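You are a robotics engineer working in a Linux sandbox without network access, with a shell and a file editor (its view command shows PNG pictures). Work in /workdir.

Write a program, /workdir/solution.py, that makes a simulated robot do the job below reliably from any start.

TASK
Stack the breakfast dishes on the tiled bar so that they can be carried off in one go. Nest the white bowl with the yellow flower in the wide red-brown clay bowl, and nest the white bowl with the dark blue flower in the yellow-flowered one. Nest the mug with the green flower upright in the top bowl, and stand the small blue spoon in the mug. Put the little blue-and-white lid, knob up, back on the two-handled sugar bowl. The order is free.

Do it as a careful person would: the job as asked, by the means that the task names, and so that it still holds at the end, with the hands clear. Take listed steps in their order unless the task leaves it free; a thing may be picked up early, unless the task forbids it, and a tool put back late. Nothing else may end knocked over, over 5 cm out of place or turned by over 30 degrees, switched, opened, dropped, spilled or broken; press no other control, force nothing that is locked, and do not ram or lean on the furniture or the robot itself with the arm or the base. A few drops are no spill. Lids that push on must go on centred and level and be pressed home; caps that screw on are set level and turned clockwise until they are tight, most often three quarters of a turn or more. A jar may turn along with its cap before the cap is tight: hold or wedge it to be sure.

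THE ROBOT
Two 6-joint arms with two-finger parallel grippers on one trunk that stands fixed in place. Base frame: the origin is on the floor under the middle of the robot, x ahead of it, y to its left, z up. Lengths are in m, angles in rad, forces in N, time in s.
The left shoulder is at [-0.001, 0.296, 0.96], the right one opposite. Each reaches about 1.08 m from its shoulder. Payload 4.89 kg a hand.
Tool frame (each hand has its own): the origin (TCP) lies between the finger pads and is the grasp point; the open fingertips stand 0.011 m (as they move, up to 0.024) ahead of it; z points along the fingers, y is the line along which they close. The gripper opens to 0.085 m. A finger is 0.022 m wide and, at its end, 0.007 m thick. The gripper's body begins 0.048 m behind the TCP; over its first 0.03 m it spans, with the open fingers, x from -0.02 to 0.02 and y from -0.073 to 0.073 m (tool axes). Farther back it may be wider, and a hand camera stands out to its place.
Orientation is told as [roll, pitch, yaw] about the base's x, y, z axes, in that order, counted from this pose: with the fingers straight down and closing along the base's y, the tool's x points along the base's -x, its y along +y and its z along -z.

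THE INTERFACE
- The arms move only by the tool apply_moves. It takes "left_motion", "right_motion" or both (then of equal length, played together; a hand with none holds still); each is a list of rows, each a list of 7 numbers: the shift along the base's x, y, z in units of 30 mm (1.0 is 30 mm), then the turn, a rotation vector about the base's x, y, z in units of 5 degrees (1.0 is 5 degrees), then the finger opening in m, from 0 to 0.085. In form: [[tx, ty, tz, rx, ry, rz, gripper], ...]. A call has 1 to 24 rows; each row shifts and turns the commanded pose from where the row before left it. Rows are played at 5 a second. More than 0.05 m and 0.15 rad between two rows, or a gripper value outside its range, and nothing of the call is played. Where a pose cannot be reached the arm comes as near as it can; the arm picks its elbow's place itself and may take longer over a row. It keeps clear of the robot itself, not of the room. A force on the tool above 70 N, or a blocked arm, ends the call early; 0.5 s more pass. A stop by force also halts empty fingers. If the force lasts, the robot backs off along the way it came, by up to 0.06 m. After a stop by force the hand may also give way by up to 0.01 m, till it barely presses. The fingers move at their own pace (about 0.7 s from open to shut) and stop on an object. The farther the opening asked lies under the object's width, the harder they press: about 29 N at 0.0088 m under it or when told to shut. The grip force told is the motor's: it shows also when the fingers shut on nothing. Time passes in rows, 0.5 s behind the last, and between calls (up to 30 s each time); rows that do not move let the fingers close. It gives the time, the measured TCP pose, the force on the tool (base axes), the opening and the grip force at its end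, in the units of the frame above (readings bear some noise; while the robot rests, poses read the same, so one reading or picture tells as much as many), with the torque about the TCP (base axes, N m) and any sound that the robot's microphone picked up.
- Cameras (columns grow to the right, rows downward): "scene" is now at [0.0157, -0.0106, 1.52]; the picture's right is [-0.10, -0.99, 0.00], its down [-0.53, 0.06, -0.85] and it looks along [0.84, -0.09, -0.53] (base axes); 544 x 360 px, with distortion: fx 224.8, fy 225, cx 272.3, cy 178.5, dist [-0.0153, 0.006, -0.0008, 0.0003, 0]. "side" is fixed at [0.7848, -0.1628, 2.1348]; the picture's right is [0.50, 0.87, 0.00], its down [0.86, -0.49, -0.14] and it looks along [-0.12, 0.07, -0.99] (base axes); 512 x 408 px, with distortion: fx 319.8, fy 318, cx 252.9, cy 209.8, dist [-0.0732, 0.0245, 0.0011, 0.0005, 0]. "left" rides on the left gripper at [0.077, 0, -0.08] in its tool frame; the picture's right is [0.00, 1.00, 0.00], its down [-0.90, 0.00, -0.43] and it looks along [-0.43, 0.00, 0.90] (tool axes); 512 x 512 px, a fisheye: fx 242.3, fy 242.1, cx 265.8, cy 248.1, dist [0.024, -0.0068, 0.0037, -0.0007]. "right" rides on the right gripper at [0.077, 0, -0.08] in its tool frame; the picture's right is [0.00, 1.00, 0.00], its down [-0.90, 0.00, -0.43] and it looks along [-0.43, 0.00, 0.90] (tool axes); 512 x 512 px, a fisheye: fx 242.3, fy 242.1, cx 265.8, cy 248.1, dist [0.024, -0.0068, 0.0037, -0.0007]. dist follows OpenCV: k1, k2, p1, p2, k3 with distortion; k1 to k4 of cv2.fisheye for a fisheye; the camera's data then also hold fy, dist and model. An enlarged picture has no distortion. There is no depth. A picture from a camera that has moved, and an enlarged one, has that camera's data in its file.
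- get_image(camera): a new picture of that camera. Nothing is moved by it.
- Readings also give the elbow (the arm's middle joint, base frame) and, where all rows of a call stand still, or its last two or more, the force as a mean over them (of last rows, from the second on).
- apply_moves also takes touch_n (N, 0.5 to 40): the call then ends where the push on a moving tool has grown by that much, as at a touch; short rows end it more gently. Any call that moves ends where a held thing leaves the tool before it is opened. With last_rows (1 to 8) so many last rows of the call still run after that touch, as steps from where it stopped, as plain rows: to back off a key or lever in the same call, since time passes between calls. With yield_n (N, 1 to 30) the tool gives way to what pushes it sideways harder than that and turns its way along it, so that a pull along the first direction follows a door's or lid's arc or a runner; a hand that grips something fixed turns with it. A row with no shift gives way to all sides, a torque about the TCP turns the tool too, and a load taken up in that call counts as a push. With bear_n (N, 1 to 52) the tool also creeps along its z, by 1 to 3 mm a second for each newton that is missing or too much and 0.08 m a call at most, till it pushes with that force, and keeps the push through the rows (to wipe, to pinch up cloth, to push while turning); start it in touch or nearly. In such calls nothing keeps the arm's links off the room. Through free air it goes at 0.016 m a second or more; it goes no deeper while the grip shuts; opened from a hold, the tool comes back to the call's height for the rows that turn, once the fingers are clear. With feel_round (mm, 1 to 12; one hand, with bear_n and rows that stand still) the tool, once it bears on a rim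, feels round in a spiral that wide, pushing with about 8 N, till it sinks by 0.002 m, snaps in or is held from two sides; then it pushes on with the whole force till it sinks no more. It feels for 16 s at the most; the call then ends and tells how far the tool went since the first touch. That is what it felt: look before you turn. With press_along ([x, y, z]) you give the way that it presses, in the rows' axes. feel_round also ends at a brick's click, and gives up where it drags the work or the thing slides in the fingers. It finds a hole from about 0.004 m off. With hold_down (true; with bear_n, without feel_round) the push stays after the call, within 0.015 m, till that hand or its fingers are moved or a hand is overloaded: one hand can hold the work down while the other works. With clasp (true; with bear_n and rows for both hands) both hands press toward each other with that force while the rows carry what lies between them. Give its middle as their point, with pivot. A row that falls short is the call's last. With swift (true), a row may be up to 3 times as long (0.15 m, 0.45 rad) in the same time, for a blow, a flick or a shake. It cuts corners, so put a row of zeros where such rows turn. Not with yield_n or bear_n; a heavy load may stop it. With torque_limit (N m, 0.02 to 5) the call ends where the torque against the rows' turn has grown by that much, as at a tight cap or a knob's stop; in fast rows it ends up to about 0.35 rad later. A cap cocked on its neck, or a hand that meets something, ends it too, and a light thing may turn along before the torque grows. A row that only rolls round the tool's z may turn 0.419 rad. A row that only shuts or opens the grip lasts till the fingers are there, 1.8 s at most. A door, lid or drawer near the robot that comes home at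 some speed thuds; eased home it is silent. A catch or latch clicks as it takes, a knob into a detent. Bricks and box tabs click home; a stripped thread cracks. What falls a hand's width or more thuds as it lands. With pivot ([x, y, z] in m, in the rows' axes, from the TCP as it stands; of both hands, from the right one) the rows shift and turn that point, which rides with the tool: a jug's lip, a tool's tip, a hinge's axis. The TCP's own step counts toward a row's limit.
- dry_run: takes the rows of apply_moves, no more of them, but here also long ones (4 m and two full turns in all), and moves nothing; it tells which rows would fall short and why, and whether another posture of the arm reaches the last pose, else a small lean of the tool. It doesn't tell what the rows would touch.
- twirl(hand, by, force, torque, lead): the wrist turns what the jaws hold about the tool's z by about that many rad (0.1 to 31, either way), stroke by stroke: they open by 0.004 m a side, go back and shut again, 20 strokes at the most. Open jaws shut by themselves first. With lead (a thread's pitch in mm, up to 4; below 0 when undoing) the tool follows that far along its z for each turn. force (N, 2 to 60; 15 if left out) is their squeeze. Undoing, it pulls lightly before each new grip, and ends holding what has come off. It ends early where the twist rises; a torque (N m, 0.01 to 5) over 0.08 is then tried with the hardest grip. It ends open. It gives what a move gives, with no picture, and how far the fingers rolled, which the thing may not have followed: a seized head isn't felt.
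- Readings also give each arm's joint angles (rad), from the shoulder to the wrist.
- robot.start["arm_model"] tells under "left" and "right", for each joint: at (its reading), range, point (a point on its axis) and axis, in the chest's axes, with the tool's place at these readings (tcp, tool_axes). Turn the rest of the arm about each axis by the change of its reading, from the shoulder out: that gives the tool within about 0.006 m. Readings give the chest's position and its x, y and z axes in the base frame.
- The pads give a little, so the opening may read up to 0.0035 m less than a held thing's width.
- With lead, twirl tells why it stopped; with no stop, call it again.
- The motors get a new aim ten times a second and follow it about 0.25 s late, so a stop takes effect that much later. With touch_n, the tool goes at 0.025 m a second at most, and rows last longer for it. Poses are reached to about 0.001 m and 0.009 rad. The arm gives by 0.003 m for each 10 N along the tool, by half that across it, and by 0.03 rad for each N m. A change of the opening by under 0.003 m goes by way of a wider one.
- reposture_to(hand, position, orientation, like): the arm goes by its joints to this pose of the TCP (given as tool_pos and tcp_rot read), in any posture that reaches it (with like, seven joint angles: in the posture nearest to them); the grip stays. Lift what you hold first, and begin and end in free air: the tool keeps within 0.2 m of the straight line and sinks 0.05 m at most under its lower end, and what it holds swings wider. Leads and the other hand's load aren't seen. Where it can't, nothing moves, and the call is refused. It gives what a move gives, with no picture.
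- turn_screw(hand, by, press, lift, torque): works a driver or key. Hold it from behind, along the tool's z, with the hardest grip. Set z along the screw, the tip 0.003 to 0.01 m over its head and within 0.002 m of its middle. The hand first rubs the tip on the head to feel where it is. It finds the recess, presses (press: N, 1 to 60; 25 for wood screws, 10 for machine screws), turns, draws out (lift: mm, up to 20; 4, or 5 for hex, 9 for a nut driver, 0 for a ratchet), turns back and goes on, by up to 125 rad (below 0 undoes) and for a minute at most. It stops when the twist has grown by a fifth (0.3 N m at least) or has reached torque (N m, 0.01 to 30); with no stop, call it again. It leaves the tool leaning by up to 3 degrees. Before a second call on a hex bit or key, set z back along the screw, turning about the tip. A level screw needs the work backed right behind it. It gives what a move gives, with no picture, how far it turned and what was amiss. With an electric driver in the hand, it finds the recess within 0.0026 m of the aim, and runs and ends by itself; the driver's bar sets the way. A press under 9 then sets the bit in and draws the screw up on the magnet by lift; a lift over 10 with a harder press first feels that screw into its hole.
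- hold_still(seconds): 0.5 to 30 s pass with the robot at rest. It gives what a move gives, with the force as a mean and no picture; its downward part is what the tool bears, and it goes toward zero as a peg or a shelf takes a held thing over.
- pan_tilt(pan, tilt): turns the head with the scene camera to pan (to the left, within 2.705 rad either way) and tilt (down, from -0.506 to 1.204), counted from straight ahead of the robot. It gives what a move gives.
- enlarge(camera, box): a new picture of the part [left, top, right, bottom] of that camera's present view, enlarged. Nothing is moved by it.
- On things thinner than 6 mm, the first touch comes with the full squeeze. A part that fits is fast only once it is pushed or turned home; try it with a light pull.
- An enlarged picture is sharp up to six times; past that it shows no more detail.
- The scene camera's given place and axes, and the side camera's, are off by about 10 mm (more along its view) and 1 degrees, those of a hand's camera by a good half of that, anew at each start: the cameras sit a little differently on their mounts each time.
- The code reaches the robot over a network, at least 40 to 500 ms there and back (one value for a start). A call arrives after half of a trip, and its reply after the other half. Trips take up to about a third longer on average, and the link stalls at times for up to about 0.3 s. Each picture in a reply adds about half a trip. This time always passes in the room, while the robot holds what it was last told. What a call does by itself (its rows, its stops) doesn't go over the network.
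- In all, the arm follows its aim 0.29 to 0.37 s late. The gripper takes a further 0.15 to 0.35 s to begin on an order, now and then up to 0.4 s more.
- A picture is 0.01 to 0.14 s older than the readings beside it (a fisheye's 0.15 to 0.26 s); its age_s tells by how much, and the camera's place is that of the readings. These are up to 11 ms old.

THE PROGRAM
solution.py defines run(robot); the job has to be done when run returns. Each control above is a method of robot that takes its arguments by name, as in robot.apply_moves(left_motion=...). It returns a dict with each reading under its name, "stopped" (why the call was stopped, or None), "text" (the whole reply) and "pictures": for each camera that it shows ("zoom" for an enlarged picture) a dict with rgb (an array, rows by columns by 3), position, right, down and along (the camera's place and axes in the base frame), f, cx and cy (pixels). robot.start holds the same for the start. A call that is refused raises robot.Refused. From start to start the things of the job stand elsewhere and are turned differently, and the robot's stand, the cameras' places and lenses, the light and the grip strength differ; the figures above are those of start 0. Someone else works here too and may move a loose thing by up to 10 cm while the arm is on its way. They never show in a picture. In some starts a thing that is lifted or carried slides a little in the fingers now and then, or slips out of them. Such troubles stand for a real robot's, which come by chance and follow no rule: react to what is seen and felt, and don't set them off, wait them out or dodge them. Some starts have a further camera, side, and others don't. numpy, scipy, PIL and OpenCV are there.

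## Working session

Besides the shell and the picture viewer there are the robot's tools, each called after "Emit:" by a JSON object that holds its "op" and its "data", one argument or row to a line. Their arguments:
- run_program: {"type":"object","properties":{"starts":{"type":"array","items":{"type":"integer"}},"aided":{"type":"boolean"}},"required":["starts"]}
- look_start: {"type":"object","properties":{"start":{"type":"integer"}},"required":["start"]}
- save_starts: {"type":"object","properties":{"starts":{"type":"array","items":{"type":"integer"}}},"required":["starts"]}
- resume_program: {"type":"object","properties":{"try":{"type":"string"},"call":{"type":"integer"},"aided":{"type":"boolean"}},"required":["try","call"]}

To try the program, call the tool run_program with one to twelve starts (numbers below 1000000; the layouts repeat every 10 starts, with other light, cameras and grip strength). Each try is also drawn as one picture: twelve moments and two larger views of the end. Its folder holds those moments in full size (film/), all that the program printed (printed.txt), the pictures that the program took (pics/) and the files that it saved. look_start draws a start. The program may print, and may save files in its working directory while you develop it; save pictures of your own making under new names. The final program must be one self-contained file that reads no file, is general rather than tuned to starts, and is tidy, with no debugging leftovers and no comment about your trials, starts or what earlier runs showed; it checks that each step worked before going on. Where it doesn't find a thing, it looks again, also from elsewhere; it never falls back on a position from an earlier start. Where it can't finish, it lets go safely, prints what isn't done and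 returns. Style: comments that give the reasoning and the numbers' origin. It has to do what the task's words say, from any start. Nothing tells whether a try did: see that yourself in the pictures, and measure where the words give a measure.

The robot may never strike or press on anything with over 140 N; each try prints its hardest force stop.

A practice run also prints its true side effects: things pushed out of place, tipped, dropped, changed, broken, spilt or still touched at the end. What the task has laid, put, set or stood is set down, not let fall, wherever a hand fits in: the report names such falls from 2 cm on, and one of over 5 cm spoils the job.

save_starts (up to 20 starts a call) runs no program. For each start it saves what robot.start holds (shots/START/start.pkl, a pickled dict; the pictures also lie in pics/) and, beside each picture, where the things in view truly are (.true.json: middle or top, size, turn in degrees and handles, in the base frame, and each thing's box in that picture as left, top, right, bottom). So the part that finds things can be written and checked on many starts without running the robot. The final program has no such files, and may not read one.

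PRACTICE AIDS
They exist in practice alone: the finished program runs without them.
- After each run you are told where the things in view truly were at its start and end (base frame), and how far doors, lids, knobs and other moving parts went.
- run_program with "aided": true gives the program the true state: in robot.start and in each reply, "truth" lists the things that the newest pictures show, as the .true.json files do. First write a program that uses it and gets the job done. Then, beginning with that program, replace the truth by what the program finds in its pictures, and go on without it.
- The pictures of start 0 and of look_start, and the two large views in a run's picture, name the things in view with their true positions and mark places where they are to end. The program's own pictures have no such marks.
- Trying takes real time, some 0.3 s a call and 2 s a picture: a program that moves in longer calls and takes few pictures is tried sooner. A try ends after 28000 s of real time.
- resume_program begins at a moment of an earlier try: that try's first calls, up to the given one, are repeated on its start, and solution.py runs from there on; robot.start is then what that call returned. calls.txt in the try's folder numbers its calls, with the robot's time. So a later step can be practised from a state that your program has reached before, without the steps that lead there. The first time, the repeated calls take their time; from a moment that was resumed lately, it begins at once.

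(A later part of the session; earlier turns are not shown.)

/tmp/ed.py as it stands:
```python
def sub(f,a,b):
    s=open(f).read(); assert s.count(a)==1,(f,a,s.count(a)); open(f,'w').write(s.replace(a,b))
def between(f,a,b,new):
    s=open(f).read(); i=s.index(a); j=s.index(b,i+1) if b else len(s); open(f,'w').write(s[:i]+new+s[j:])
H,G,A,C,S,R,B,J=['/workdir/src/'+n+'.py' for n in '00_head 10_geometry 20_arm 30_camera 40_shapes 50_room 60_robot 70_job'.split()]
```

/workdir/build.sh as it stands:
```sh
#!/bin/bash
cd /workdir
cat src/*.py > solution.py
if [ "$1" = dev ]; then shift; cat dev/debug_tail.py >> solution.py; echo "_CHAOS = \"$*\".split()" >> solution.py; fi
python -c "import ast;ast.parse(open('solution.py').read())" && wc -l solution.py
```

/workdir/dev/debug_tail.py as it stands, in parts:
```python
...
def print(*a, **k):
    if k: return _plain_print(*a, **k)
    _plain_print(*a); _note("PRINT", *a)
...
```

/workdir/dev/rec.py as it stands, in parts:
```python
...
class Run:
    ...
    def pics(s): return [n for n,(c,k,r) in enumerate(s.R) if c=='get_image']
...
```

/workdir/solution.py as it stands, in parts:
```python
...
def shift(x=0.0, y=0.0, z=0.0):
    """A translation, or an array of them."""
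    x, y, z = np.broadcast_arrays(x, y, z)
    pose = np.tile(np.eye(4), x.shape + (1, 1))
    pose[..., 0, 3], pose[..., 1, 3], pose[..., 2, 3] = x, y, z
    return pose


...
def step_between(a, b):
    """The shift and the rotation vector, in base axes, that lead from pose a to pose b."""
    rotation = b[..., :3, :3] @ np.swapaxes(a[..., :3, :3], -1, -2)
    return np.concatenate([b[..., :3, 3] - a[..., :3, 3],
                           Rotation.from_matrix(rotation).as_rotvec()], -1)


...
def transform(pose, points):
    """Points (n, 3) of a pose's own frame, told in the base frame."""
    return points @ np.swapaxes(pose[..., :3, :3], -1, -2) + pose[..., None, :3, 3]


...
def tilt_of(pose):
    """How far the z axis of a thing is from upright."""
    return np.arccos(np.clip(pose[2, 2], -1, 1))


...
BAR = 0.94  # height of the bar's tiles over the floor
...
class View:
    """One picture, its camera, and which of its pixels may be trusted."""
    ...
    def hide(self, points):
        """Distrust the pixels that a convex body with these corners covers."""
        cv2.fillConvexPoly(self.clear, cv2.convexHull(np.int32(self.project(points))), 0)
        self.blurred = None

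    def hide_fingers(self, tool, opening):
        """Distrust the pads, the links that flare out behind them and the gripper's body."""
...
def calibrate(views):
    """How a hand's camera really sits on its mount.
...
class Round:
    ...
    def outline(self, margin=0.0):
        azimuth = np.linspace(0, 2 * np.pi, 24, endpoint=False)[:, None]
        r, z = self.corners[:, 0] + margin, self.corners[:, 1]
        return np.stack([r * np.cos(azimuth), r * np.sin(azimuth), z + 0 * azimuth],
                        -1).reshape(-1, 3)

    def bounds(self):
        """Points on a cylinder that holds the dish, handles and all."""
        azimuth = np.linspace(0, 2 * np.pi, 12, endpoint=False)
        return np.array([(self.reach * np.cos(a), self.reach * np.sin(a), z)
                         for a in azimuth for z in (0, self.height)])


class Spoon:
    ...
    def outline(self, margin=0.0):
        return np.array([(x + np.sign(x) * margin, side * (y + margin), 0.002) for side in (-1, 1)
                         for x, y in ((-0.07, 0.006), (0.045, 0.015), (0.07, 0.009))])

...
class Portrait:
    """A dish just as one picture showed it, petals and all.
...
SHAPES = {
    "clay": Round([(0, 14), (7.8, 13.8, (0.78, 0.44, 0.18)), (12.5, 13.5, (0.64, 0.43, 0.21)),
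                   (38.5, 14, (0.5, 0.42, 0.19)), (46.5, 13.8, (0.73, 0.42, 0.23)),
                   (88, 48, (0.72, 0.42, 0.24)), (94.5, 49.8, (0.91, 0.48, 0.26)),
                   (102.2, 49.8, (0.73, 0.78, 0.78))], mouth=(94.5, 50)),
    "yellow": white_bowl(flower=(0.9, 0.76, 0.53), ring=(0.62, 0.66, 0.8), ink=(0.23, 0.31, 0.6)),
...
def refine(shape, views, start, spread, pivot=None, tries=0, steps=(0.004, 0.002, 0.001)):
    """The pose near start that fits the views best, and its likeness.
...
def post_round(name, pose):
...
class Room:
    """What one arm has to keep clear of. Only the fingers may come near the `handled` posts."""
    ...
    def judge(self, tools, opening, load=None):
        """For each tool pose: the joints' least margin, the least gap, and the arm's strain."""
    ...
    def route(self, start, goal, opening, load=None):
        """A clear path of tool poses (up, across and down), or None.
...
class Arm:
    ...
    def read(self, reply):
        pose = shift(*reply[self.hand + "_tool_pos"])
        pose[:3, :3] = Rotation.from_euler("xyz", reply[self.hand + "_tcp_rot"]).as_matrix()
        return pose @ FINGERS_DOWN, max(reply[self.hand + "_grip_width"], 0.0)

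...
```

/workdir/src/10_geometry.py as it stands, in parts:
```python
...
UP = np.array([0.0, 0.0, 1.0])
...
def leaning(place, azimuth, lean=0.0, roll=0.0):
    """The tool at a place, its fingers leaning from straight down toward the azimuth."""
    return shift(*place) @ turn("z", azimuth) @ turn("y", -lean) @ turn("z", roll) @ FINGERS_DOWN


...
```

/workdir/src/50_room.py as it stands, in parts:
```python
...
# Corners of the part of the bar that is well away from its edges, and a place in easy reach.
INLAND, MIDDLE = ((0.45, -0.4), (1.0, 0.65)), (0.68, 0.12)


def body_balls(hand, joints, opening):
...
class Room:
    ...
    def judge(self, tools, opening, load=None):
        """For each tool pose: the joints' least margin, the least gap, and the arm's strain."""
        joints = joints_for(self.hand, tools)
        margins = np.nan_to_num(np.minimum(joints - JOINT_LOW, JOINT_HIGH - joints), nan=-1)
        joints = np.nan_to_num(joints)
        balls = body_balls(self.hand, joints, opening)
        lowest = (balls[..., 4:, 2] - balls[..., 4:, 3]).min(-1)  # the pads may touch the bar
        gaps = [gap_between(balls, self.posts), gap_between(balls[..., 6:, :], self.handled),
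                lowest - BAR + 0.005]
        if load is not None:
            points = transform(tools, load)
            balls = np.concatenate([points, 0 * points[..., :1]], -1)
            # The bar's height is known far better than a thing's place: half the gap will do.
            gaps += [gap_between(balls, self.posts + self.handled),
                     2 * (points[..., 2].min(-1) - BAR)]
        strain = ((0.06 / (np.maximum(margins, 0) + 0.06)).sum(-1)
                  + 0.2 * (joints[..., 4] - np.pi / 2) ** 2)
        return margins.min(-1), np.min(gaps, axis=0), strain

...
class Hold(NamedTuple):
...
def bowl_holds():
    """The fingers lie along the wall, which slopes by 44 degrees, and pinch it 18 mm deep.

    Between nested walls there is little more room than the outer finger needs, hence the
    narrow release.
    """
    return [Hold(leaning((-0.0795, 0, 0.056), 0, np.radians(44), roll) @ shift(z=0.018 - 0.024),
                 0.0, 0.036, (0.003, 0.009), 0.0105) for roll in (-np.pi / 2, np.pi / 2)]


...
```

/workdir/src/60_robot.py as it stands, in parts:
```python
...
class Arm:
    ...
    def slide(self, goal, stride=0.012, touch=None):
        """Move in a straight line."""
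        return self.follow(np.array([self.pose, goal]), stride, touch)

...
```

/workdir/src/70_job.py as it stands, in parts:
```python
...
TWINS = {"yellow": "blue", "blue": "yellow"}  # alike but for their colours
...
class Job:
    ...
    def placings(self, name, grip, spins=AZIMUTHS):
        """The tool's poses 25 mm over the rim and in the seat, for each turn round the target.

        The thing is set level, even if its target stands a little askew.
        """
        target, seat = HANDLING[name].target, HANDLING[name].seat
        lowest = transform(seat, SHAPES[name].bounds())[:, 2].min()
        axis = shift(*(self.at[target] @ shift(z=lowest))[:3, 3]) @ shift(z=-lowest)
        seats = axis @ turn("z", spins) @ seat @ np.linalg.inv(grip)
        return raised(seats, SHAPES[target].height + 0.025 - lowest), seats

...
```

View /workdir/runs/021_start123/film.png

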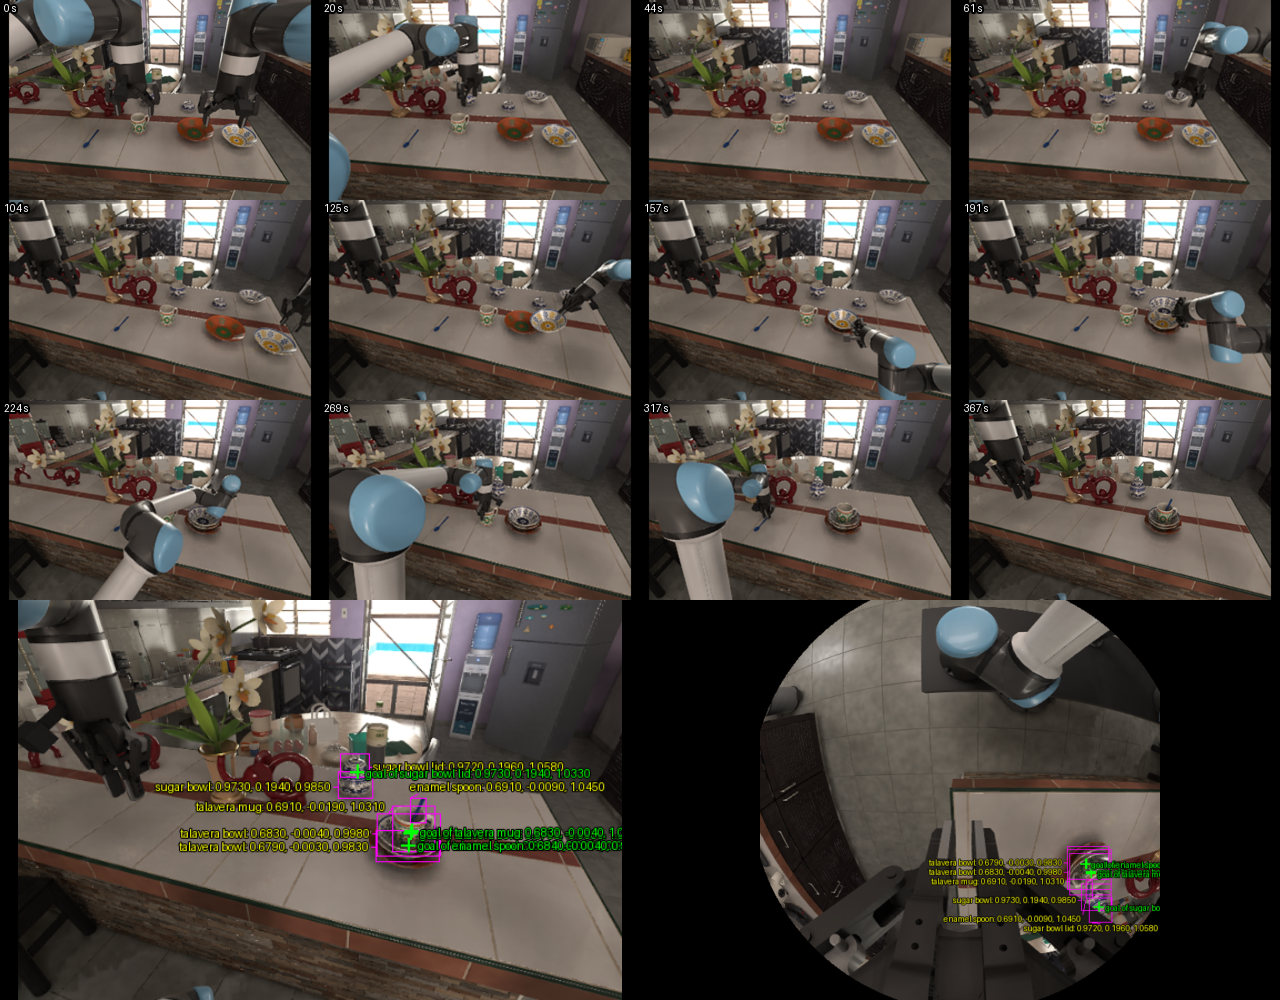

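```bash
cd /workdir && python - <<'E'
import cv2, numpy as np, json
d='runs/021_start123/pics/'
ims=[]
for n in ['042','047','051','054','056','059']:
    im=cv2.imread(d+n+'_right.png'); cv2.putText(im,n,(5,20),0,.7,(0,255,255),2); ims.append(im)
    j=json.load(open(d+n+'_right.json')); print(n, {k:j[k] for k in j if k in('position','along','time')})
cv2.imwrite('/tmp/m.png',np.vstack([np.hstack(ims[:3]),np.hstack(ims[3:])]))
print(j.keys())
E
```

```text
042 {'position': [0.6194, -0.5225, 1.1107], 'along': [0.1886, 0.7354, -0.6508]}
047 {'position': [0.6031, -0.4751, 1.0573], 'along': [0.1883, 0.7363, -0.65]}
051 {'position': [0.602, -0.4747, 1.094], 'along': [0.1933, 0.7364, -0.6484]}
054 {'position': [0.6658, -0.2668, 1.1325], 'along': [0.0641, 0.7472, -0.6614]}
056 {'position': [0.6662, -0.2671, 1.2136], 'along': [0.0595, 0.7471, -0.6621]}
059 {'position': [0.6654, -0.1754, 1.2124], 'along': [0.0661, 0.7497, -0.6585]}
dict_keys(['position', 'right', 'down', 'along', 'f', 'cx', 'cy', 'fy', 'dist', 'model', 'age_s'])
```

View /tmp/m.png

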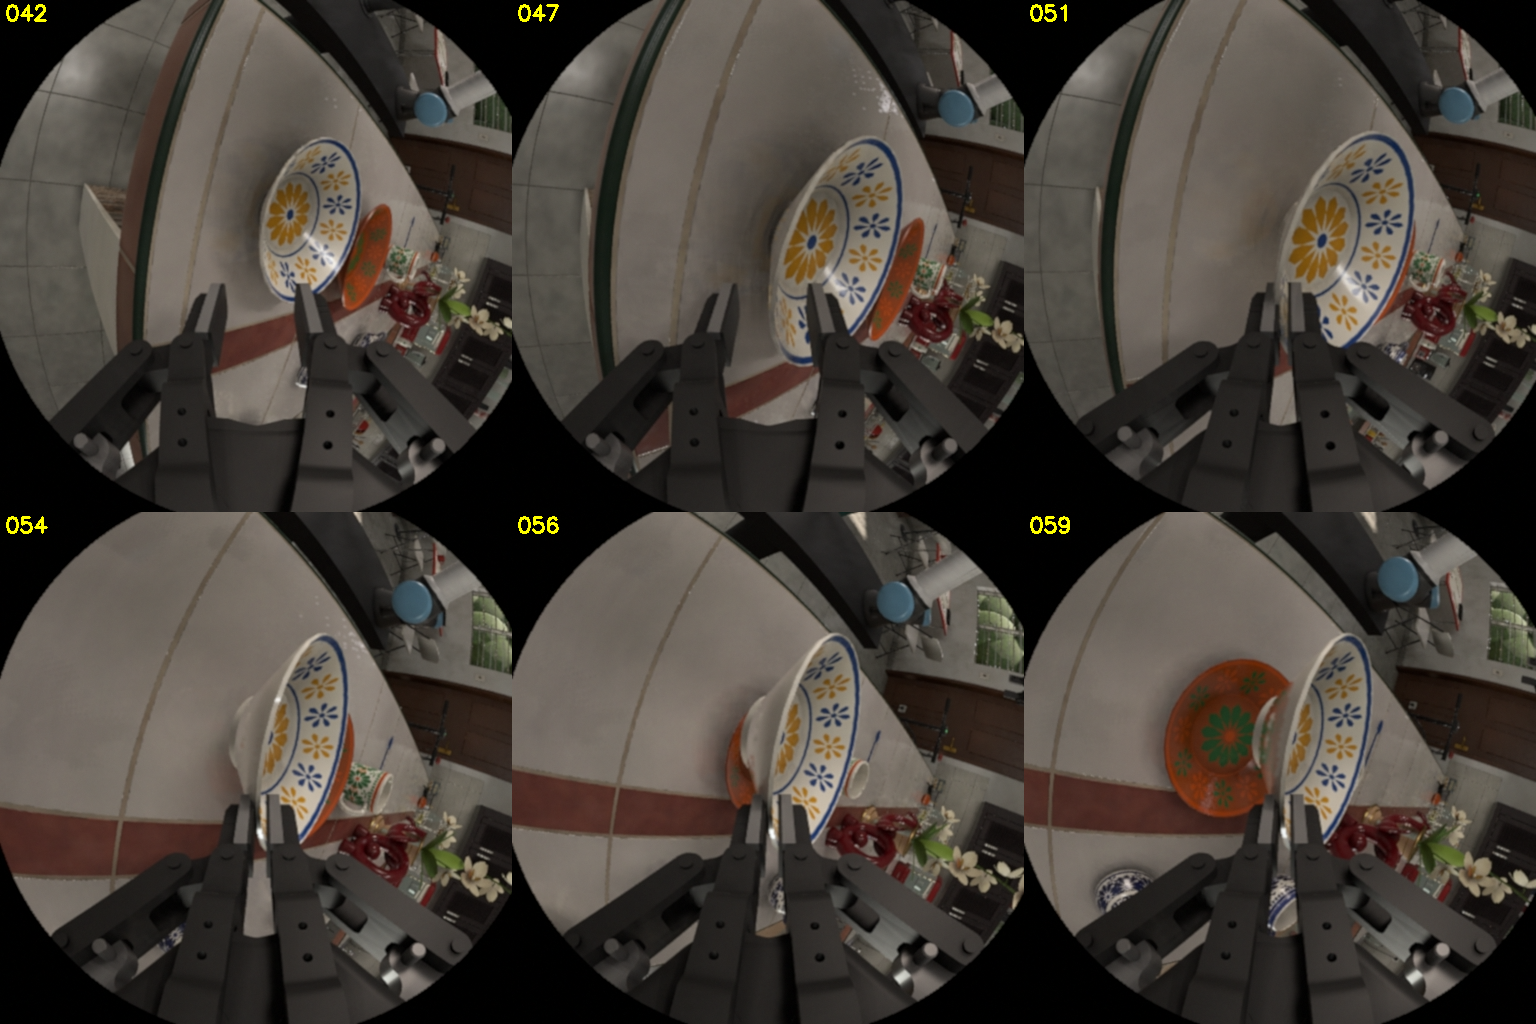

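```bash
cd /workdir && cat > /tmp/pics.py <<'E'
import sys, json, glob, cv2, numpy as np
sys.path.insert(0,'/workdir')
from solution import *
np.set_printoptions(suppress=True, precision=4)
def pic(path):
    j=json.load(open(path[:-4]+'.json')); j['rgb']=cv2.imread(path)[...,::-1].copy(); return j
def tool_of(p):
    cam=shift(*p['position']); cam[:3,:3]=np.transpose([p['right'],p['down'],p['along']])
    u,_,vt=np.linalg.svd(cam[:3,:3]); cam[:3,:3]=u@vt
    a=np.arctan2(.43,.9); m=shift(.077,0,-.08); m[:3,:3]=np.transpose([[0,1,0],[-np.cos(a),0,-np.sin(a)],[-np.sin(a),0,np.cos(a)]])
    return cam@np.linalg.inv(m)
def view(path,mount=np.eye(4),w=.085):
    p=pic(path); v=View(p,mount); v.hide_fingers(tool_of(p),w); v.tool=tool_of(p); return v
def mount(run,hand):
    fs=sorted(glob.glob(f'{run}/pics/*_{hand}.png'))[:6 if hand=='right' else 8]
    return calibrate([view(f) for f in fs])
E
python - <<'E'
exec(open('/tmp/pics.py').read())
run='runs/021_start123'; m=mount(run,'right')
V={n:view(f'{run}/pics/{n}_right.png',m,w) for n,w in [('042',.036),('047',.036),('051',.006),('054',.006),('056',.006),('059',.006),('062',.006)]}
Y=SHAPES['yellow']; C=SHAPES['clay']
y,l=refine(Y,[V['047']],shift(.625,-.32,BAR),[.006,.006,0,0,0,0],tries=200); print(y[:3,3],l)
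P=Portrait(Y,V['047'],y); grip=g0=np.linalg.inv(V['047'].tool)@y
G={}
for n in ['051','054','056','059','062']:
    v=V[n]; p,l=refine(P,[v],v.tool@grip,2.5*np.array([0.004, 0.0015, 0.004, 0.05, 0.1, 0.03]),v.tool@shift(z=.018),4000,steps=(.004,.002))
    grip=np.linalg.inv(v.tool)@p; G[n]=grip
    print(n,round(l,2),p[:3,3],'tilt',np.degrees(tilt_of(p)).round(1),'lowest',transform(p,Y.bounds())[:,2].min().round(4),'in tool',np.degrees(step_between(g0,grip)[3:]).round(1), ((grip@np.linalg.inv(g0)@shift(z=.018))[:3,3]*1e3).round(1))
    v.hide(transform(p,Y.outline(.003)))
for n in V:
    for c in ((.664,-.113),(.679,-.003)):
        p,l=refine(C,[V[n]],shift(*c,BAR),[.006,.006,0,0,0,0],tries=200); print(n,c,p[:2,3],round(l,2))
import pickle; pickle.dump((G,{n:V[n].tool for n in V}),open('/tmp/g123.pkl','wb'))
room=Room('right',[post_round('clay',shift(.664,-.113,BAR))],[])
load=transform(G['051'],Y.bounds())
path=room.route(V['051'].tool,V['054'].tool,.006,load)
for t,g in zip(path,room.judge(path,.006,load)[1]): print((t@G['051'])[:3,3],round(g,3))
E
```

```text
[ 0.6263 -0.3187  0.94  ] 0.8520243609354601
051 0.94 [ 0.6255 -0.3204  0.9769] tilt 1.5 lowest 0.975 in tool [-0.6  0.1 -1.9] [ 0.6 -2.1 17. ]
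054 0.87 [ 0.6604 -0.126   0.9892] tilt 15.4 lowest 0.9684 in tool [14.9  4.  -1.5] [ 3.3 -3.7 25.1]
056 0.86 [ 0.6601 -0.1268  1.0705] tilt 15.7 lowest 1.0492 in tool [15.3  3.9 -1.4] [ 3.5 -3.3 24.6]
059 0.86 [ 0.6609 -0.0348  1.0699] tilt 15.8 lowest 1.0486 in tool [15.4  4.  -1.4] [ 3.4 -3.3 24.3]
062 0.81 [ 0.6799 -0.003   1.0123] tilt 2.7 lowest 1.0085 in tool [17.6  4.7 -1.4] [ 3.3 -3.7 23.8]
042 (0.664, -0.113) [ 0.6645 -0.111 ] 0.56
042 (0.679, -0.003) [ 0.6761 -0.0036] 0.07
047 (0.664, -0.113) [ 0.6643 -0.1134] 0.24
047 (0.679, -0.003) [ 0.6793 -0.0026] 0.01
051 (0.664, -0.113) [ 0.6657 -0.1107] 0.29
051 (0.679, -0.003) [ 0.6768 -0.0033] 0.04
054 (0.664, -0.113) [ 0.6606 -0.1066] 0.04
054 (0.679, -0.003) [ 0.6804 -0.0011] 0.56
056 (0.664, -0.113) [ 0.6468 -0.1194] 0.0
056 (0.679, -0.003) [ 0.6801 -0.0036] 0.28
059 (0.664, -0.113) [ 0.673  -0.1079] 0.06
059 (0.679, -0.003) [ 0.6808 -0.0025] 0.74
062 (0.664, -0.113) [ 0.6723 -0.1152] 0.07
062 (0.679, -0.003) [ 0.6792 -0.0022] 0.59
[ 0.6255 -0.3204  0.9769] 0.032
[ 0.6255 -0.3204  0.9804] 0.032
[ 0.6255 -0.3204  0.9839] 0.032
[ 0.6255 -0.3204  0.9874] 0.032
[ 0.6255 -0.3204  0.9909] 0.032
[ 0.6255 -0.3204  0.9944] 0.033
[ 0.6255 -0.3204  0.9944] 0.033
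[ 0.627  -0.3117  1.0039] 0.028
[ 0.6286 -0.303   1.0134] 0.029
[ 0.6301 -0.2943  1.0168] 0.029
[ 0.6317 -0.2856  1.0168] 0.028
[ 0.6332 -0.2769  1.0168] 0.028
[ 0.6347 -0.2682  1.0168] 0.028
[ 0.6363 -0.2595  1.0168] 0.028
[ 0.6378 -0.2508  1.0167] 0.027
[ 0.6394 -0.2422  1.0167] 0.027
[ 0.6409 -0.2335  1.0167] 0.027
[ 0.6425 -0.2248  1.0167] 0.027
[ 0.644  -0.2162  1.0167] 0.027
[ 0.6456 -0.2075  1.0166] 0.027
[ 0.6471 -0.1989  1.0166] 0.027
[ 0.6487 -0.1902  1.0166] 0.027
[ 0.6502 -0.1816  1.0166] 0.027
[ 0.6518 -0.1729  1.0166] 0.027
[ 0.6534 -0.1643  1.0165] 0.027
[ 0.6549 -0.1557  1.0165] 0.026
[ 0.6565 -0.1471  1.0165] 0.026
[ 0.658  -0.1384  1.0165] 0.026
[ 0.6596 -0.1298  1.0165] 0.026
[ 0.6612 -0.1212  1.0164] 0.026
[ 0.6627 -0.1126  1.0164] 0.026
[ 0.6627 -0.1126  1.0164] 0.026
[ 0.6627 -0.1126  1.0157] 0.026
[ 0.6627 -0.1126  1.015 ] 0.025
[ 0.6627 -0.1126  1.0143] 0.024
[ 0.6627 -0.1126  1.0136] 0.023
[ 0.6627 -0.1126  1.013 ] 0.023
```

```bash
cd /workdir && grep -H "LOWER" runs/0{1,2}*/trace.txt | awk '$NF>6 {print $1,$(NF-7),$(NF-6),"high",$(NF-4),"droop",$NF}' | sed 's/runs.//; s/.trace.txt:\[[0-9]*//' | sort -k2,2 -k7,7n | head -70; echo; grep -h LOWER runs/0{1,2}*/trace.txt | awk '{n[$(NF-7)]++; s[$(NF-7)]+=$NF} END{for(k in n) print k,n[k],s[k]/n[k]}'; grep -H "slid \|does not sit" runs/0{1,2}*/printed.txt | sed 's/runs.//; s/.printed.txt//' | head -40
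```

```text
020_start115 blue True high 3.6 droop 6.2
016_start80 blue True high 4.0 droop 6.3
020_start115 blue False high 57.1 droop 6.6
011_start45 blue True high 4.9 droop 7.0
012_start53 blue True high 4.4 droop 7.1
012_start54 blue True high 3.3 droop 7.2
014_start64 blue True high 3.8 droop 7.5
017_start83 blue True high 2.9 droop 8.0
019_start98 blue True high 5.1 droop 8.0
011_start50 blue True high 5.3 droop 8.1
013_start60 blue True high 3.5 droop 8.1
014_start69 blue True high 5.3 droop 8.1
017_start84 blue True high 4.3 droop 8.2
010_start47 blue True high 1.9 droop 8.4
020_start110 blue True high 3.8 droop 8.4
013_start63 blue True high 3.6 droop 8.5
015_start70 blue True high 0.0 droop 8.6
019_start103 blue True high 5.0 droop 8.6
015_start73 blue True high 1.5 droop 8.7
015_start74 blue True high 2.3 droop 8.8
010_start43 blue True high 2.6 droop 9.2
011_start48 blue True high 2.8 droop 9.2
011_start43 blue True high 0.1 droop 9.4
018_start89 blue True high 3.6 droop 9.5
019_start104 blue True high 0.2 droop 9.7
010_start45 lid True high 0.7 droop 6.3
019_start103 lid True high -0.1 droop 6.6
013_start59 mug True high 2.0 droop 6.7
016_start77 mug True high -1.9 droop 7.9
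012_start57 mug True high 2.3 droop 8.2
012_start56 mug True high -2.3 droop 17.4
014_start66 spoon True high -2.9 droop 6.1
019_start101 spoon True high -6.9 droop 8.4
017_start86 yellow True high 0.9 droop 6.3
010_start45 yellow True high 0.2 droop 6.4
014_start65 yellow True high 0.6 droop 6.4
018_start88 yellow True high 0.0 droop 6.5
011_start45 yellow True high -0.1 droop 6.6
015_start75 yellow True high 0.7 droop 6.6
012_start55 yellow True high 1.1 droop 6.7
017_start85 yellow True high 0.9 droop 6.7
020_start115 yellow True high 1.0 droop 6.9
019_start101 yellow True high 0.4 droop 7.0
011_start43 yellow True high 1.4 droop 7.1
020_start110 yellow True high 0.2 droop 7.2
019_start107 yellow True high 0.3 droop 7.6
013_start59 yellow True high 0.4 droop 7.8
010_start46 yellow True high 0.2 droop 7.9
014_start68 yellow True high -1.4 droop 7.9
011_start51 yellow True high 0.5 droop 8.1
013_start58 yellow True high 1.8 droop 8.5
020_start112 yellow True high 1.1 droop 8.8
015_start70 yellow True high 0.7 droop 9.0
016_start78 yellow True high 0.9 droop 9.4
012_start52 yellow True high 0.1 droop 10.0
014_start66 yellow True high 0.8 droop 10.5

lid 67 0.940299
yellow 58 4.82759
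spoon 45 1.67333
mug 58 2.98103
blue 62 5.47097
011_start48:Setback: the yellow-flowered bowl does not sit in the fingers as it should.
012_start57:Setback: the mug has slid 9 mm out of the fingers.
013_start59:Setback: the yellow-flowered bowl does not sit in the fingers as it should.
013_start59:Setback: the blue-flowered bowl does not sit in the fingers as it should.
015_start72:Setback: the blue-flowered bowl does not sit in the fingers as it should.
016_start77:Setback: the yellow-flowered bowl has slid 5 mm out of the fingers.
020_start115:Setback: the blue-flowered bowl does not sit in the fingers as it should.
021_start125:Setback: the yellow-flowered bowl has slid 6 mm out of the fingers.
021_start125:Setback: the yellow-flowered bowl has slid 7 mm out of the fingers.
```

```bash
cd /workdir && ls runs | awk -F_ '{print $1}' | uniq -c | tr '\n' ' '; grep -n "HOLD yellow" -A42 runs/015_start70/trace.txt | cut -c1-200; grep -h "0.0795" runs/0*/solution.py | sort | uniq -c
```

```text
      1 002       1 003       1 004       1 005      10 006       2 007      10 008       3 009       6 010       6 011       6 012       6 013       6 014       6 015       6 016       6 017       6 018       6 019       6 020       6 021 28:[ 28  91.5] HOLD yellow right lean 44 rel 44 az -60 handle 190 joints [-0.4  0.5  1.4  1.2  1.1 -1. ]
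29-[ 29 126.0] right 14 rows  [0.5747, -0.3097, 1.1235] F [-0.16, -0.49, -0.09] T [-0.03, -0.02, -0.01] w 0.0358 0.0  
30-[ 30 129.9] right 14 rows  [0.6482, -0.42, 1.051] F [0.39, -0.23, -0.2] T [-0.01, -0.02, -0.02] w 0.0358 0.0  
31-[ 31 129.9]   fit sight yellow 0.86 at [ 0.5818 -0.306   0.94  ] tilt 0.0
32-[ 32 133.5] right 7 rows  [0.6387, -0.403, 1.0292] F [-0.16, 0.03, 0.0] T [0.0, -0.03, 0.02] w 0.0358 0.0  
33-[ 33 136.8] right 11 rows 2.5 [0.6232, -0.3789, 1.0] F [0.25, 0.26, -0.36] T [0.02, 0.0, 0.02] w 0.0358 0.0  
34-[ 34 136.8]   fit sight yellow 0.84 at [ 0.5818 -0.3061  0.94  ] tilt 0.0
35-[ 35 140.1] right 3 rows  [0.6231, -0.3789, 1.001] F [-0.01, 0.5, 1.8] T [0.11, 0.19, -0.07] w 0.0044 25.8  
36-[ 36 142.6] right 7 rows  [0.6238, -0.3782, 1.0356] F [-0.18, -0.02, -2.73] T [-0.25, -0.14, -0.02] w 0.0044 25.5  
37-[ 37 142.6]   fit look yellow 0.91 at [ 0.581  -0.3093  0.9727] tilt 5.9
38-[ 38 148.0] right 14 rows  [0.653, -0.1166, 1.074] F [0.31, 0.29, -2.49] T [-0.21, -0.15, -0.01] w 0.0044 25.7  
39-[ 39 148.0]   fit look yellow 0.93 at [ 0.5985 -0.0537  1.0147] tilt 0.6
40-[ 39 148.0]   fit sight clay 0.76 at [ 0.5967 -0.0532  0.94  ] tilt 0.0
41-[ 40 151.4] right 4 rows  [0.6498, -0.1165, 1.0755] F [-0.23, 0.0, -3.02] T [-0.19, -0.2, 0.02] w 0.0044 25.6  
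42-[ 41 154.9] right 12 rows 2 [0.6504, -0.1167, 1.0272] F [0.02, 0.11, -2.9] T [-0.17, -0.16, -0.01] w 0.0044 25.2  
43-[ 42 154.9]   fit look yellow 0.93 at [ 0.5972 -0.0536  0.9673] tilt 0.3
44-[ 42 154.9]   fit sight clay 0.66 at [ 0.5971 -0.0538  0.94  ] tilt 0.0
45-[ 43 157.9] right 3 rows  [0.6496, -0.1179, 1.0247] F [-0.15, -0.29, -3.3] T [-0.22, -0.11, 0.0] w 0.0044 26.0  
46-[ 44 160.6] right 20 rows 1.7 [0.6495, -0.1173, 1.0142] F [0.0, 0.5, -2.8] T [-0.18, -0.19, -0.02] w 0.0044 25.4 stopped in row 9 (right hand): the force on the tool changed by as much as was asked
47-[ 44 160.6] LOWER yellow True high 0.7 spin 10 droop 9.0
48-[ 45 162.7] right 5 rows  [0.6479, -0.1154, 1.0164] F [0.04, 0.2, -0.21] T [-0.01, 0.03, 0.0] w 0.0107 0.0  
49-[ 46 165.4] right 8 rows  [0.6593, -0.129, 1.0337] F [0.08, 0.01, 0.43] T [0.01, -0.01, 0.01] w 0.0107 0.1  
50-[ 47 167.6] right 6 rows  [0.6794, -0.1545, 1.0655] F [-0.1, -0.26, 0.16] T [-0.02, 0.0, 0.02] w 0.0107 0.1  
51-[ 48 167.6]   fit sight yellow 0.86 at [ 0.5959 -0.0526  0.9541] tilt 0.3
52-[ 48 167.6] SEATED yellow True [-1.2  1.2  0.1] 0.3
53-[ 48 167.6] HOLD blue right lean 44 rel 44 az 180 handle 190 joints [ 0.   0.6  1.5  2.9  1.6 -1.6]
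54-[ 49 174.1] right 21 rows  [0.8389, -0.2758, 1.0499] F [-0.19, -0.04, 0.31] T [-0.02, 0.02, 0.02] w 0.0358 0.0  
55-[ 50 174.1]   fit sight blue 0.83 at [ 0.9709 -0.2757  0.94  ] tilt 0.0
56-[ 51 177.6] right 7 rows  [0.86, -0.2761, 1.029] F [0.08, -0.06, -0.4] T [0.0, 0.01, 0.01] w 0.0358 0.1  
57-[ 52 180.6] right 10 rows 2.5 [0.8876, -0.2755, 1.0] F [0.07, -0.07, -0.12] T [0.0, 0.02, 0.0] w 0.0358 0.0  
58-[ 53 180.6]   fit sight blue 0.84 at [ 0.9707 -0.2754  0.94  ] tilt 0.0
59-[ 54 183.8] right 3 rows  [0.8877, -0.2754, 1.0018] F [0.21, -0.22, 1.99] T [0.18, -0.18, -0.05] w 0.0039 24.9  
60-[ 55 186.5] right 7 rows  [0.8877, -0.2756, 1.0348] F [-0.41, 0.18, -2.06] T [-0.02, 0.2, 0.0] w 0.0043 24.6  
61-[ 56 186.5]   fit look blue 0.91 at [ 0.968  -0.273   0.9676] tilt 5.5
62-[ 57 193.1] right 20 rows  [0.5191, -0.0832, 1.0995] F [-0.81, 0.32, -3.04] T [-0.1, 0.26, 0.01] w 0.0043 25.0  
63-[ 58 193.1]   fit look blue 0.93 at [ 0.5987 -0.0534  1.0361] tilt 0.6
64-[ 58 193.1]   fit sight yellow 0.88 at [ 0.595  -0.052   0.9541] tilt 0.3
65-[ 59 196.3] right 3 rows  [0.5151, -0.0805, 1.1017] F [0.25, -0.42, -2.73] T [-0.07, 0.2, 0.05] w 0.0043 24.8  
66-[ 60 200.0] right 13 rows 2 [0.5137, -0.0794, 1.0484] F [0.05, -0.11, -3.24] T [-0.03, 0.22, 0.01] w 0.0043 24.9  
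67-[ 61 200.0]   fit look blue 0.92 at [ 0.5945 -0.0511  0.9817] tilt 1.0
68-[ 61 200.0]   fit sight yellow 0.28 at [ 0.5873 -0.0584  0.9541] tilt 0.3
69-[ 62 203.4] right 4 rows  [0.5139, -0.0825, 1.0462] F [-0.02, -0.16, -2.92] T [-0.09, 0.26, -0.01] w 0.0043 25.1  
70-[ 63 206.2] right 20 rows 1.7 [0.5149, -0.082, 1.035] F [0.2, 0.1, -1.5] T [-0.06, 0.21, -0.01] w 0.0043 25.0 stopped in row 9 (right hand): the force on the tool changed by as much as was asked; t
     12     holds = [(leaning((-0.0795, 0, 0.056), 0, np.radians(44), roll) @ shift(z=0.018 - 0.024), 0)
     15     holds = [(leaning((-0.0795, 0, 0.056), 0, np.radians(44), roll) @ shift(z=depth - 0.024), 0)
     60     return [Hold(leaning((-0.0795, 0, 0.056), 0, np.radians(44), roll) @ shift(z=0.018 - 0.024),
```

```bash
cd /workdir && for r in 005 006 007 008 009 010; do f=$(ls runs/${r}_*/solution.py | head -1); echo == $f; grep -n -B8 -A6 "0.0795" $f | cut -c1-150 | head -24; grep -n "bowl_handling(\|bowl_holds(" $f; done 2>/dev/null | head -120
```

```text
== runs/005_start0/solution.py
== runs/006_start20/solution.py
== runs/007_start20/solution.py
737-    release: float   # opening that lets it go
738-    seat: np.ndarray  # its pose in the frame of what it belongs in
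739-
740-
741-def bowl_handling(depth, seat):
742-    # The fingers lie along the wall, which slopes by 44 degrees, and pinch the rim. Between
743-    # nested walls there is little more room than the outer finger needs, hence the small
744-    # depth and the narrow release.
745:    holds = [(leaning((-0.0795, 0, 0.056), 0, np.radians(44), roll) @ shift(z=depth - 0.024), 0)
746-             for roll in (-np.pi / 2, np.pi / 2)]
747-    return Handling(holds, 0.036, (0.003, 0.009), 0.0105, shift(z=seat))
748-
749-
750-HANDLING = {
751-    "yellow": bowl_handling(depth=0.018, seat=0.014),
741:def bowl_handling(depth, seat):
751:    "yellow": bowl_handling(depth=0.018, seat=0.014),
752:    "blue": bowl_handling(depth=0.016, seat=0.0165),
== runs/008_start30/solution.py
763-    release: float   # opening that lets it go
764-    seat: np.ndarray  # its pose in the frame of what it belongs in
765-
766-
767-def bowl_handling(depth, seat):
768-    # The fingers lie along the wall, which slopes by 44 degrees, and pinch the rim. Between
769-    # nested walls there is little more room than the outer finger needs, hence the small
770-    # depth and the narrow release.
771:    holds = [(leaning((-0.0795, 0, 0.056), 0, np.radians(44), roll) @ shift(z=depth - 0.024), 0)
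772-             for roll in (-np.pi / 2, np.pi / 2)]
773-    return Handling(holds, 0.036, (0.003, 0.009), 0.0105, shift(z=seat))
774-
775-
776-HANDLING = {
777-    "yellow": bowl_handling(depth=0.018, seat=0.014),
767:def bowl_handling(depth, seat):
777:    "yellow": bowl_handling(depth=0.018, seat=0.014),
778:    "blue": bowl_handling(depth=0.016, seat=0.015),
== runs/009_start33/solution.py
763-    release: float   # opening that lets it go
764-    seat: np.ndarray  # its pose in the frame of what it belongs in
765-
766-
767-def bowl_handling(depth, seat):
768-    # The fingers lie along the wall, which slopes by 44 degrees, and pinch the rim. Between
769-    # nested walls there is little more room than the outer finger needs, hence the small
770-    # depth and the narrow release.
771:    holds = [(leaning((-0.0795, 0, 0.056), 0, np.radians(44), roll) @ shift(z=depth - 0.024), 0)
772-             for roll in (-np.pi / 2, np.pi / 2)]
773-    return Handling(holds, 0.036, (0.003, 0.009), 0.0105, shift(z=seat))
774-
775-
776-HANDLING = {
777-    "yellow": bowl_handling(depth=0.018, seat=0.014),
767:def bowl_handling(depth, seat):
777:    "yellow": bowl_handling(depth=0.018, seat=0.014),
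778:    "blue": bowl_handling(depth=0.016, seat=0.015),
== runs/010_start42/solution.py
803-    seat: np.ndarray   # its pose in the target's frame when it is let go
804-    slack: float       # how far over the seat it may touch down or rest; twice that aside
805-
806-
807-def bowl_handling(target, seat):
808-    # The fingers lie along the wall, which slopes by 44 degrees, and pinch the rim 18 mm deep.
809-    # Between nested walls there is little more room than the outer finger needs, hence the
810-    # narrow release. If the bowl droops by 5 degrees, that finger touches down 5 mm early.
811:    holds = [(leaning((-0.0795, 0, 0.056), 0, np.radians(44), roll) @ shift(z=0.018 - 0.024), 0)
812-             for roll in (-np.pi / 2, np.pi / 2)]
813-    return Handling(target, holds, 0.036, (0.003, 0.009), 0.0105,
814-                    shift(z=SHAPES[target].height + 0.025), shift(z=seat), 0.008)
815-
816-
817-def spoon_on_its_tip(x, z, slope):
807:def bowl_handling(target, seat):
823:    "yellow": bowl_handling("clay", seat=0.014),
824:    "blue": bowl_handling("yellow", seat=0.015),
```

```bash
cd /workdir && for r in 011_start48 013_start59 015_start72 020_start115 016_start77; do echo == $r; grep -B8 -m1 "PRINT Setback: the .*\(does not sit\|slid\)" runs/$r/trace.txt | cut -c1-170; done
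```

```text
== 011_start48
[ 31 119.6]   fit sight yellow 0.86 at [ 0.5395 -0.2964  0.94  ] tilt 0.0 ERR [ 0.5 -1.4  0. ] truetilt 0
[ 32 122.1] right 7 rows  [0.6108, -0.3826, 1.0292] F [-0.19, -0.19, -0.05] T [-0.02, -0.01, 0.02] w 0.0365 0.1  
[ 33 125.1] right 11 rows 2.5 [0.5938, -0.3602, 1.0007] F [-0.2, 0.33, -0.31] T [-0.01, 0.0, -0.01] w 0.0365 0.0  
[ 34 125.1]   fit sight yellow 0.87 at [ 0.5394 -0.2952  0.94  ] tilt 0.0 ERR [ 0.4 -0.2  0. ] truetilt 0
[ 35 127.4] right 3 rows  [0.5934, -0.3601, 1.0016] F [-0.34, 0.16, 2.48] T [0.38, 0.05, 0.08] w 0.0044 25.3  
[ 36 129.6] right 7 rows  [0.5935, -0.36, 1.0341] F [0.23, -0.05, -0.03] T [-0.17, -0.11, 0.02] w 0.005 26.3  
[ 37 129.6]   fit look yellow 0.17 at [ 0.5448 -0.2907  0.9743] tilt 1.6 ERR [-2.5  3.5 27.2] truetilt 15
[ 37 129.6]   fit look yellow 0.31 at [ 0.5443 -0.2976  0.9418] tilt 12.3 ERR [-4.8  3.2 -5.9] truetilt 15
[ 37 129.6] PRINT Setback: the yellow-flowered bowl does not sit in the fingers as it should.
== 013_start59
[ 35 133.7] right 3 rows  [0.5631, -0.3924, 0.9998] F [-0.36, 0.28, 0.64] T [0.01, 0.0, 0.0] w 0.004 18.5  
[ 36 136.1] right 7 rows  [0.5633, -0.3926, 1.0344] F [0.12, -0.35, 0.08] T [-0.14, -0.15, 0.02] w 0.007 20.7  
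[ 37 136.1]   fit look yellow 0.27 at [ 0.4884 -0.3493  0.9746] tilt 4.4 ERR [-15.9  -2.8  26.5] truetilt 17
[ 37 136.1]   fit look yellow 0.85 at [ 0.5126 -0.3498  0.9501] tilt 17.9 ERR [0.2 1.4 0.7] truetilt 17
[ 37 136.1] CHAOS target clay [ 0.02  -0.053]
[ 38 143.1] right 14 rows  [0.5601, -0.2126, 1.0755] F [1.6, -1.06, 0.32] T [-0.07, -0.05, 0.03] w 0.0045 17.8  
[ 39 143.1]   fit look yellow 0.04 at [ 0.4855 -0.1722  1.0084] tilt 5.2 ERR [ 6.5 31.5 25.3] truetilt 29
[ 39 143.1]   fit look yellow 0.23 at [ 0.4735 -0.1624  1.0353] tilt 12.5 ERR [ 1.2 35.5 51.6] truetilt 29
[ 39 143.1] PRINT Setback: the yellow-flowered bowl does not sit in the fingers as it should.
== 015_start72
[ 52 172.0] right 8 rows  [0.8574, -0.1236, 1.029] F [0.1, -0.03, -0.12] T [0.01, -0.03, 0.03] w 0.0362 0.1  
[ 53 175.1] right 11 rows 2.5 [0.885, -0.1115, 1.0001] F [0.01, 0.3, 0.1] T [0.01, 0.0, 0.01] w 0.0362 0.1  
[ 54 175.1]   fit sight blue 0.85 at [ 0.9633 -0.0845  0.94  ] tilt 0.0
[ 55 177.3] right 3 rows  [0.8843, -0.1128, 1.0001] F [0.04, 0.03, 0.08] T [0.01, 0.02, 0.02] w 0.0362 0.1  
[ 56 179.3] right 3 rows  [0.8844, -0.1128, 1.0005] F [0.42, -0.06, 0.78] T [0.07, -0.05, -0.03] w 0.0042 40.3  
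[ 57 181.9] right 7 rows  [0.8846, -0.1128, 1.0344] F [0.12, 0.18, -2.94] T [-0.11, 0.19, 0.02] w 0.0061 42.1  
[ 58 181.9]   fit look blue 0.21 at [ 0.963  -0.0893  0.974 ] tilt 2.2
[ 58 181.9]   fit look blue 0.33 at [ 0.9501 -0.1041  0.9602] tilt 15.4
[ 58 181.9] PRINT Setback: the blue-flowered bowl does not sit in the fingers as it should.
== 020_start115
[ 60 182.4] right 6 rows  [0.5013, -0.1288, 1.0996] F [-0.12, 0.02, -3.26] T [-0.02, 0.28, -0.01] w 0.0053 20.6  
[ 61 183.9] right 13 rows 2 [0.5021, -0.1285, 1.0888] F [-0.3, 0.0, -4.2] T [-0.04, 0.24, 0.01] w 0.0064 21.4 stopped in row 4 (right hand): the force on the tool changed
[ 61 183.9] LOWER blue False high 57.1 spin 20 droop 6.6
[ 61 183.9] PRINT The blue-flowered bowl did not touch down in its seat.
[ 62 185.5] right 4 rows  [0.5009, -0.1282, 1.1003] F [0.09, 0.06, -2.71] T [-0.04, 0.21, -0.01] w 0.0064 21.8  
[ 63 190.3] right 19 rows  [0.544, -0.0408, 1.1003] F [-0.27, 0.22, -3.05] T [0.15, 0.11, 0.01] w 0.007 22.0  
[ 64 190.3]   fit look blue 0.23 at [ 0.5888 -0.1134  1.0322] tilt 3.6 ERR [ 10.5 -12.2  29.2] truetilt 26
[ 64 190.3]   fit look blue 0.37 at [ 0.6021 -0.0894  1.0413] tilt 6.3 ERR [23.  10.6 38.1] truetilt 26
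[ 64 190.3] PRINT Setback: the blue-flowered bowl does not sit in the fingers as it should.
== 016_start77
[ 50 151.5]   fit sight yellow 0.88 at [ 0.6011 -0.2976  0.94  ] tilt 0.0 ERR [-0.9 -0.6  0. ] truetilt 0
[ 51 154.4] right 8 rows  [0.6725, -0.3827, 1.0295] F [0.26, 0.07, -0.44] T [0.0, 0.01, -0.04] w 0.0361 0.1  
[ 52 157.4] right 11 rows 2.5 [0.6544, -0.3621, 0.9998] F [-0.33, 0.27, -0.13] T [0.01, 0.0, -0.06] w 0.0361 0.1  
[ 53 157.4]   fit sight yellow 0.87 at [ 0.6001 -0.2974  0.94  ] tilt 0.0 ERR [-1.9 -0.4  0. ] truetilt 0
[ 54 160.1] right 3 rows  [0.6543, -0.362, 0.9999] F [-0.72, 0.28, 2.01] T [0.21, 0.0, 0.06] w 0.0041 20.3  
[ 55 162.3] right 7 rows  [0.6543, -0.3624, 1.0349] F [0.47, 0.0, -2.4] T [-0.2, -0.11, 0.02] w 0.0063 21.9  
[ 56 162.3]   fit look yellow 0.19 at [ 0.594  -0.3082  0.967 ] tilt 8.1 ERR [-15.5  -4.1  17.8] truetilt 17
[ 56 162.3]   fit look yellow 0.90 at [ 0.6128 -0.3081  0.9498] tilt 17.0 ERR [-1.2 -0.7 -0.5] truetilt 17
[ 56 162.3] PRINT Setback: the yellow-flowered bowl has slid 5 mm out of the fingers.
```

```bash
cd /workdir && python - <<'E'
exec(open('/tmp/ed.py').read())
sub(R,'''    """The fingers lie along the wall, which slopes by 44 degrees, and pinch it 18 mm deep.

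    Between nested walls there is little more room than the outer finger needs, hence the
    narrow release.
    """
    return [Hold(leaning((-0.0795, 0, 0.056), 0, np.radians(44), roll) @ shift(z=0.018 - 0.024),''',
'''    """The fingers lie along the wall, which slopes by 44 degrees, and pinch it 28 mm deep.

    It takes some 15 mm to keep the bowl from drooping; the rest is in hand for a slide. Between
    nested walls there is little more room than the outer finger needs, hence the narrow release.
    """
    return [Hold(leaning((-0.0795, 0, 0.056), 0, np.radians(44), roll) @ shift(z=0.028 - 0.024),''')
sub(R,'''INLAND, MIDDLE = ((0.45, -0.4), (1.0, 0.65)), (0.68, 0.12)
''','''INLAND, MIDDLE = ((0.45, -0.4), (1.0, 0.65)), (0.68, 0.12)
SAG = 0.012  # how far a load sinks if it slides by 8 mm in the fingers and droops a little
''')
sub(R,'''            balls = np.concatenate([points, 0 * points[..., :1]], -1)
''','''            balls = np.concatenate([points - SAG * UP, 0 * points[..., :1]], -1)
''')
sub(J,'''"""The tool's poses 25 mm over the rim and in the seat, for each turn round the target.''','''"""The tool's poses well over the rim and in the seat, for each turn round the target.''')
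sub(J,"SHAPES[target].height + 0.025 - lowest","SHAPES[target].height + 0.025 + SAG - lowest")
E
cat >> dev/debug_tail.py <<'E'
_step = Job.step
def _step2(self, name):
    if "two" in _CHAOS and name not in TWINS: self.done.add(name); return
    return _step(self, name)
Job.step = _step2
E
./build.sh dev two
```

```text
1808 solution.py
```

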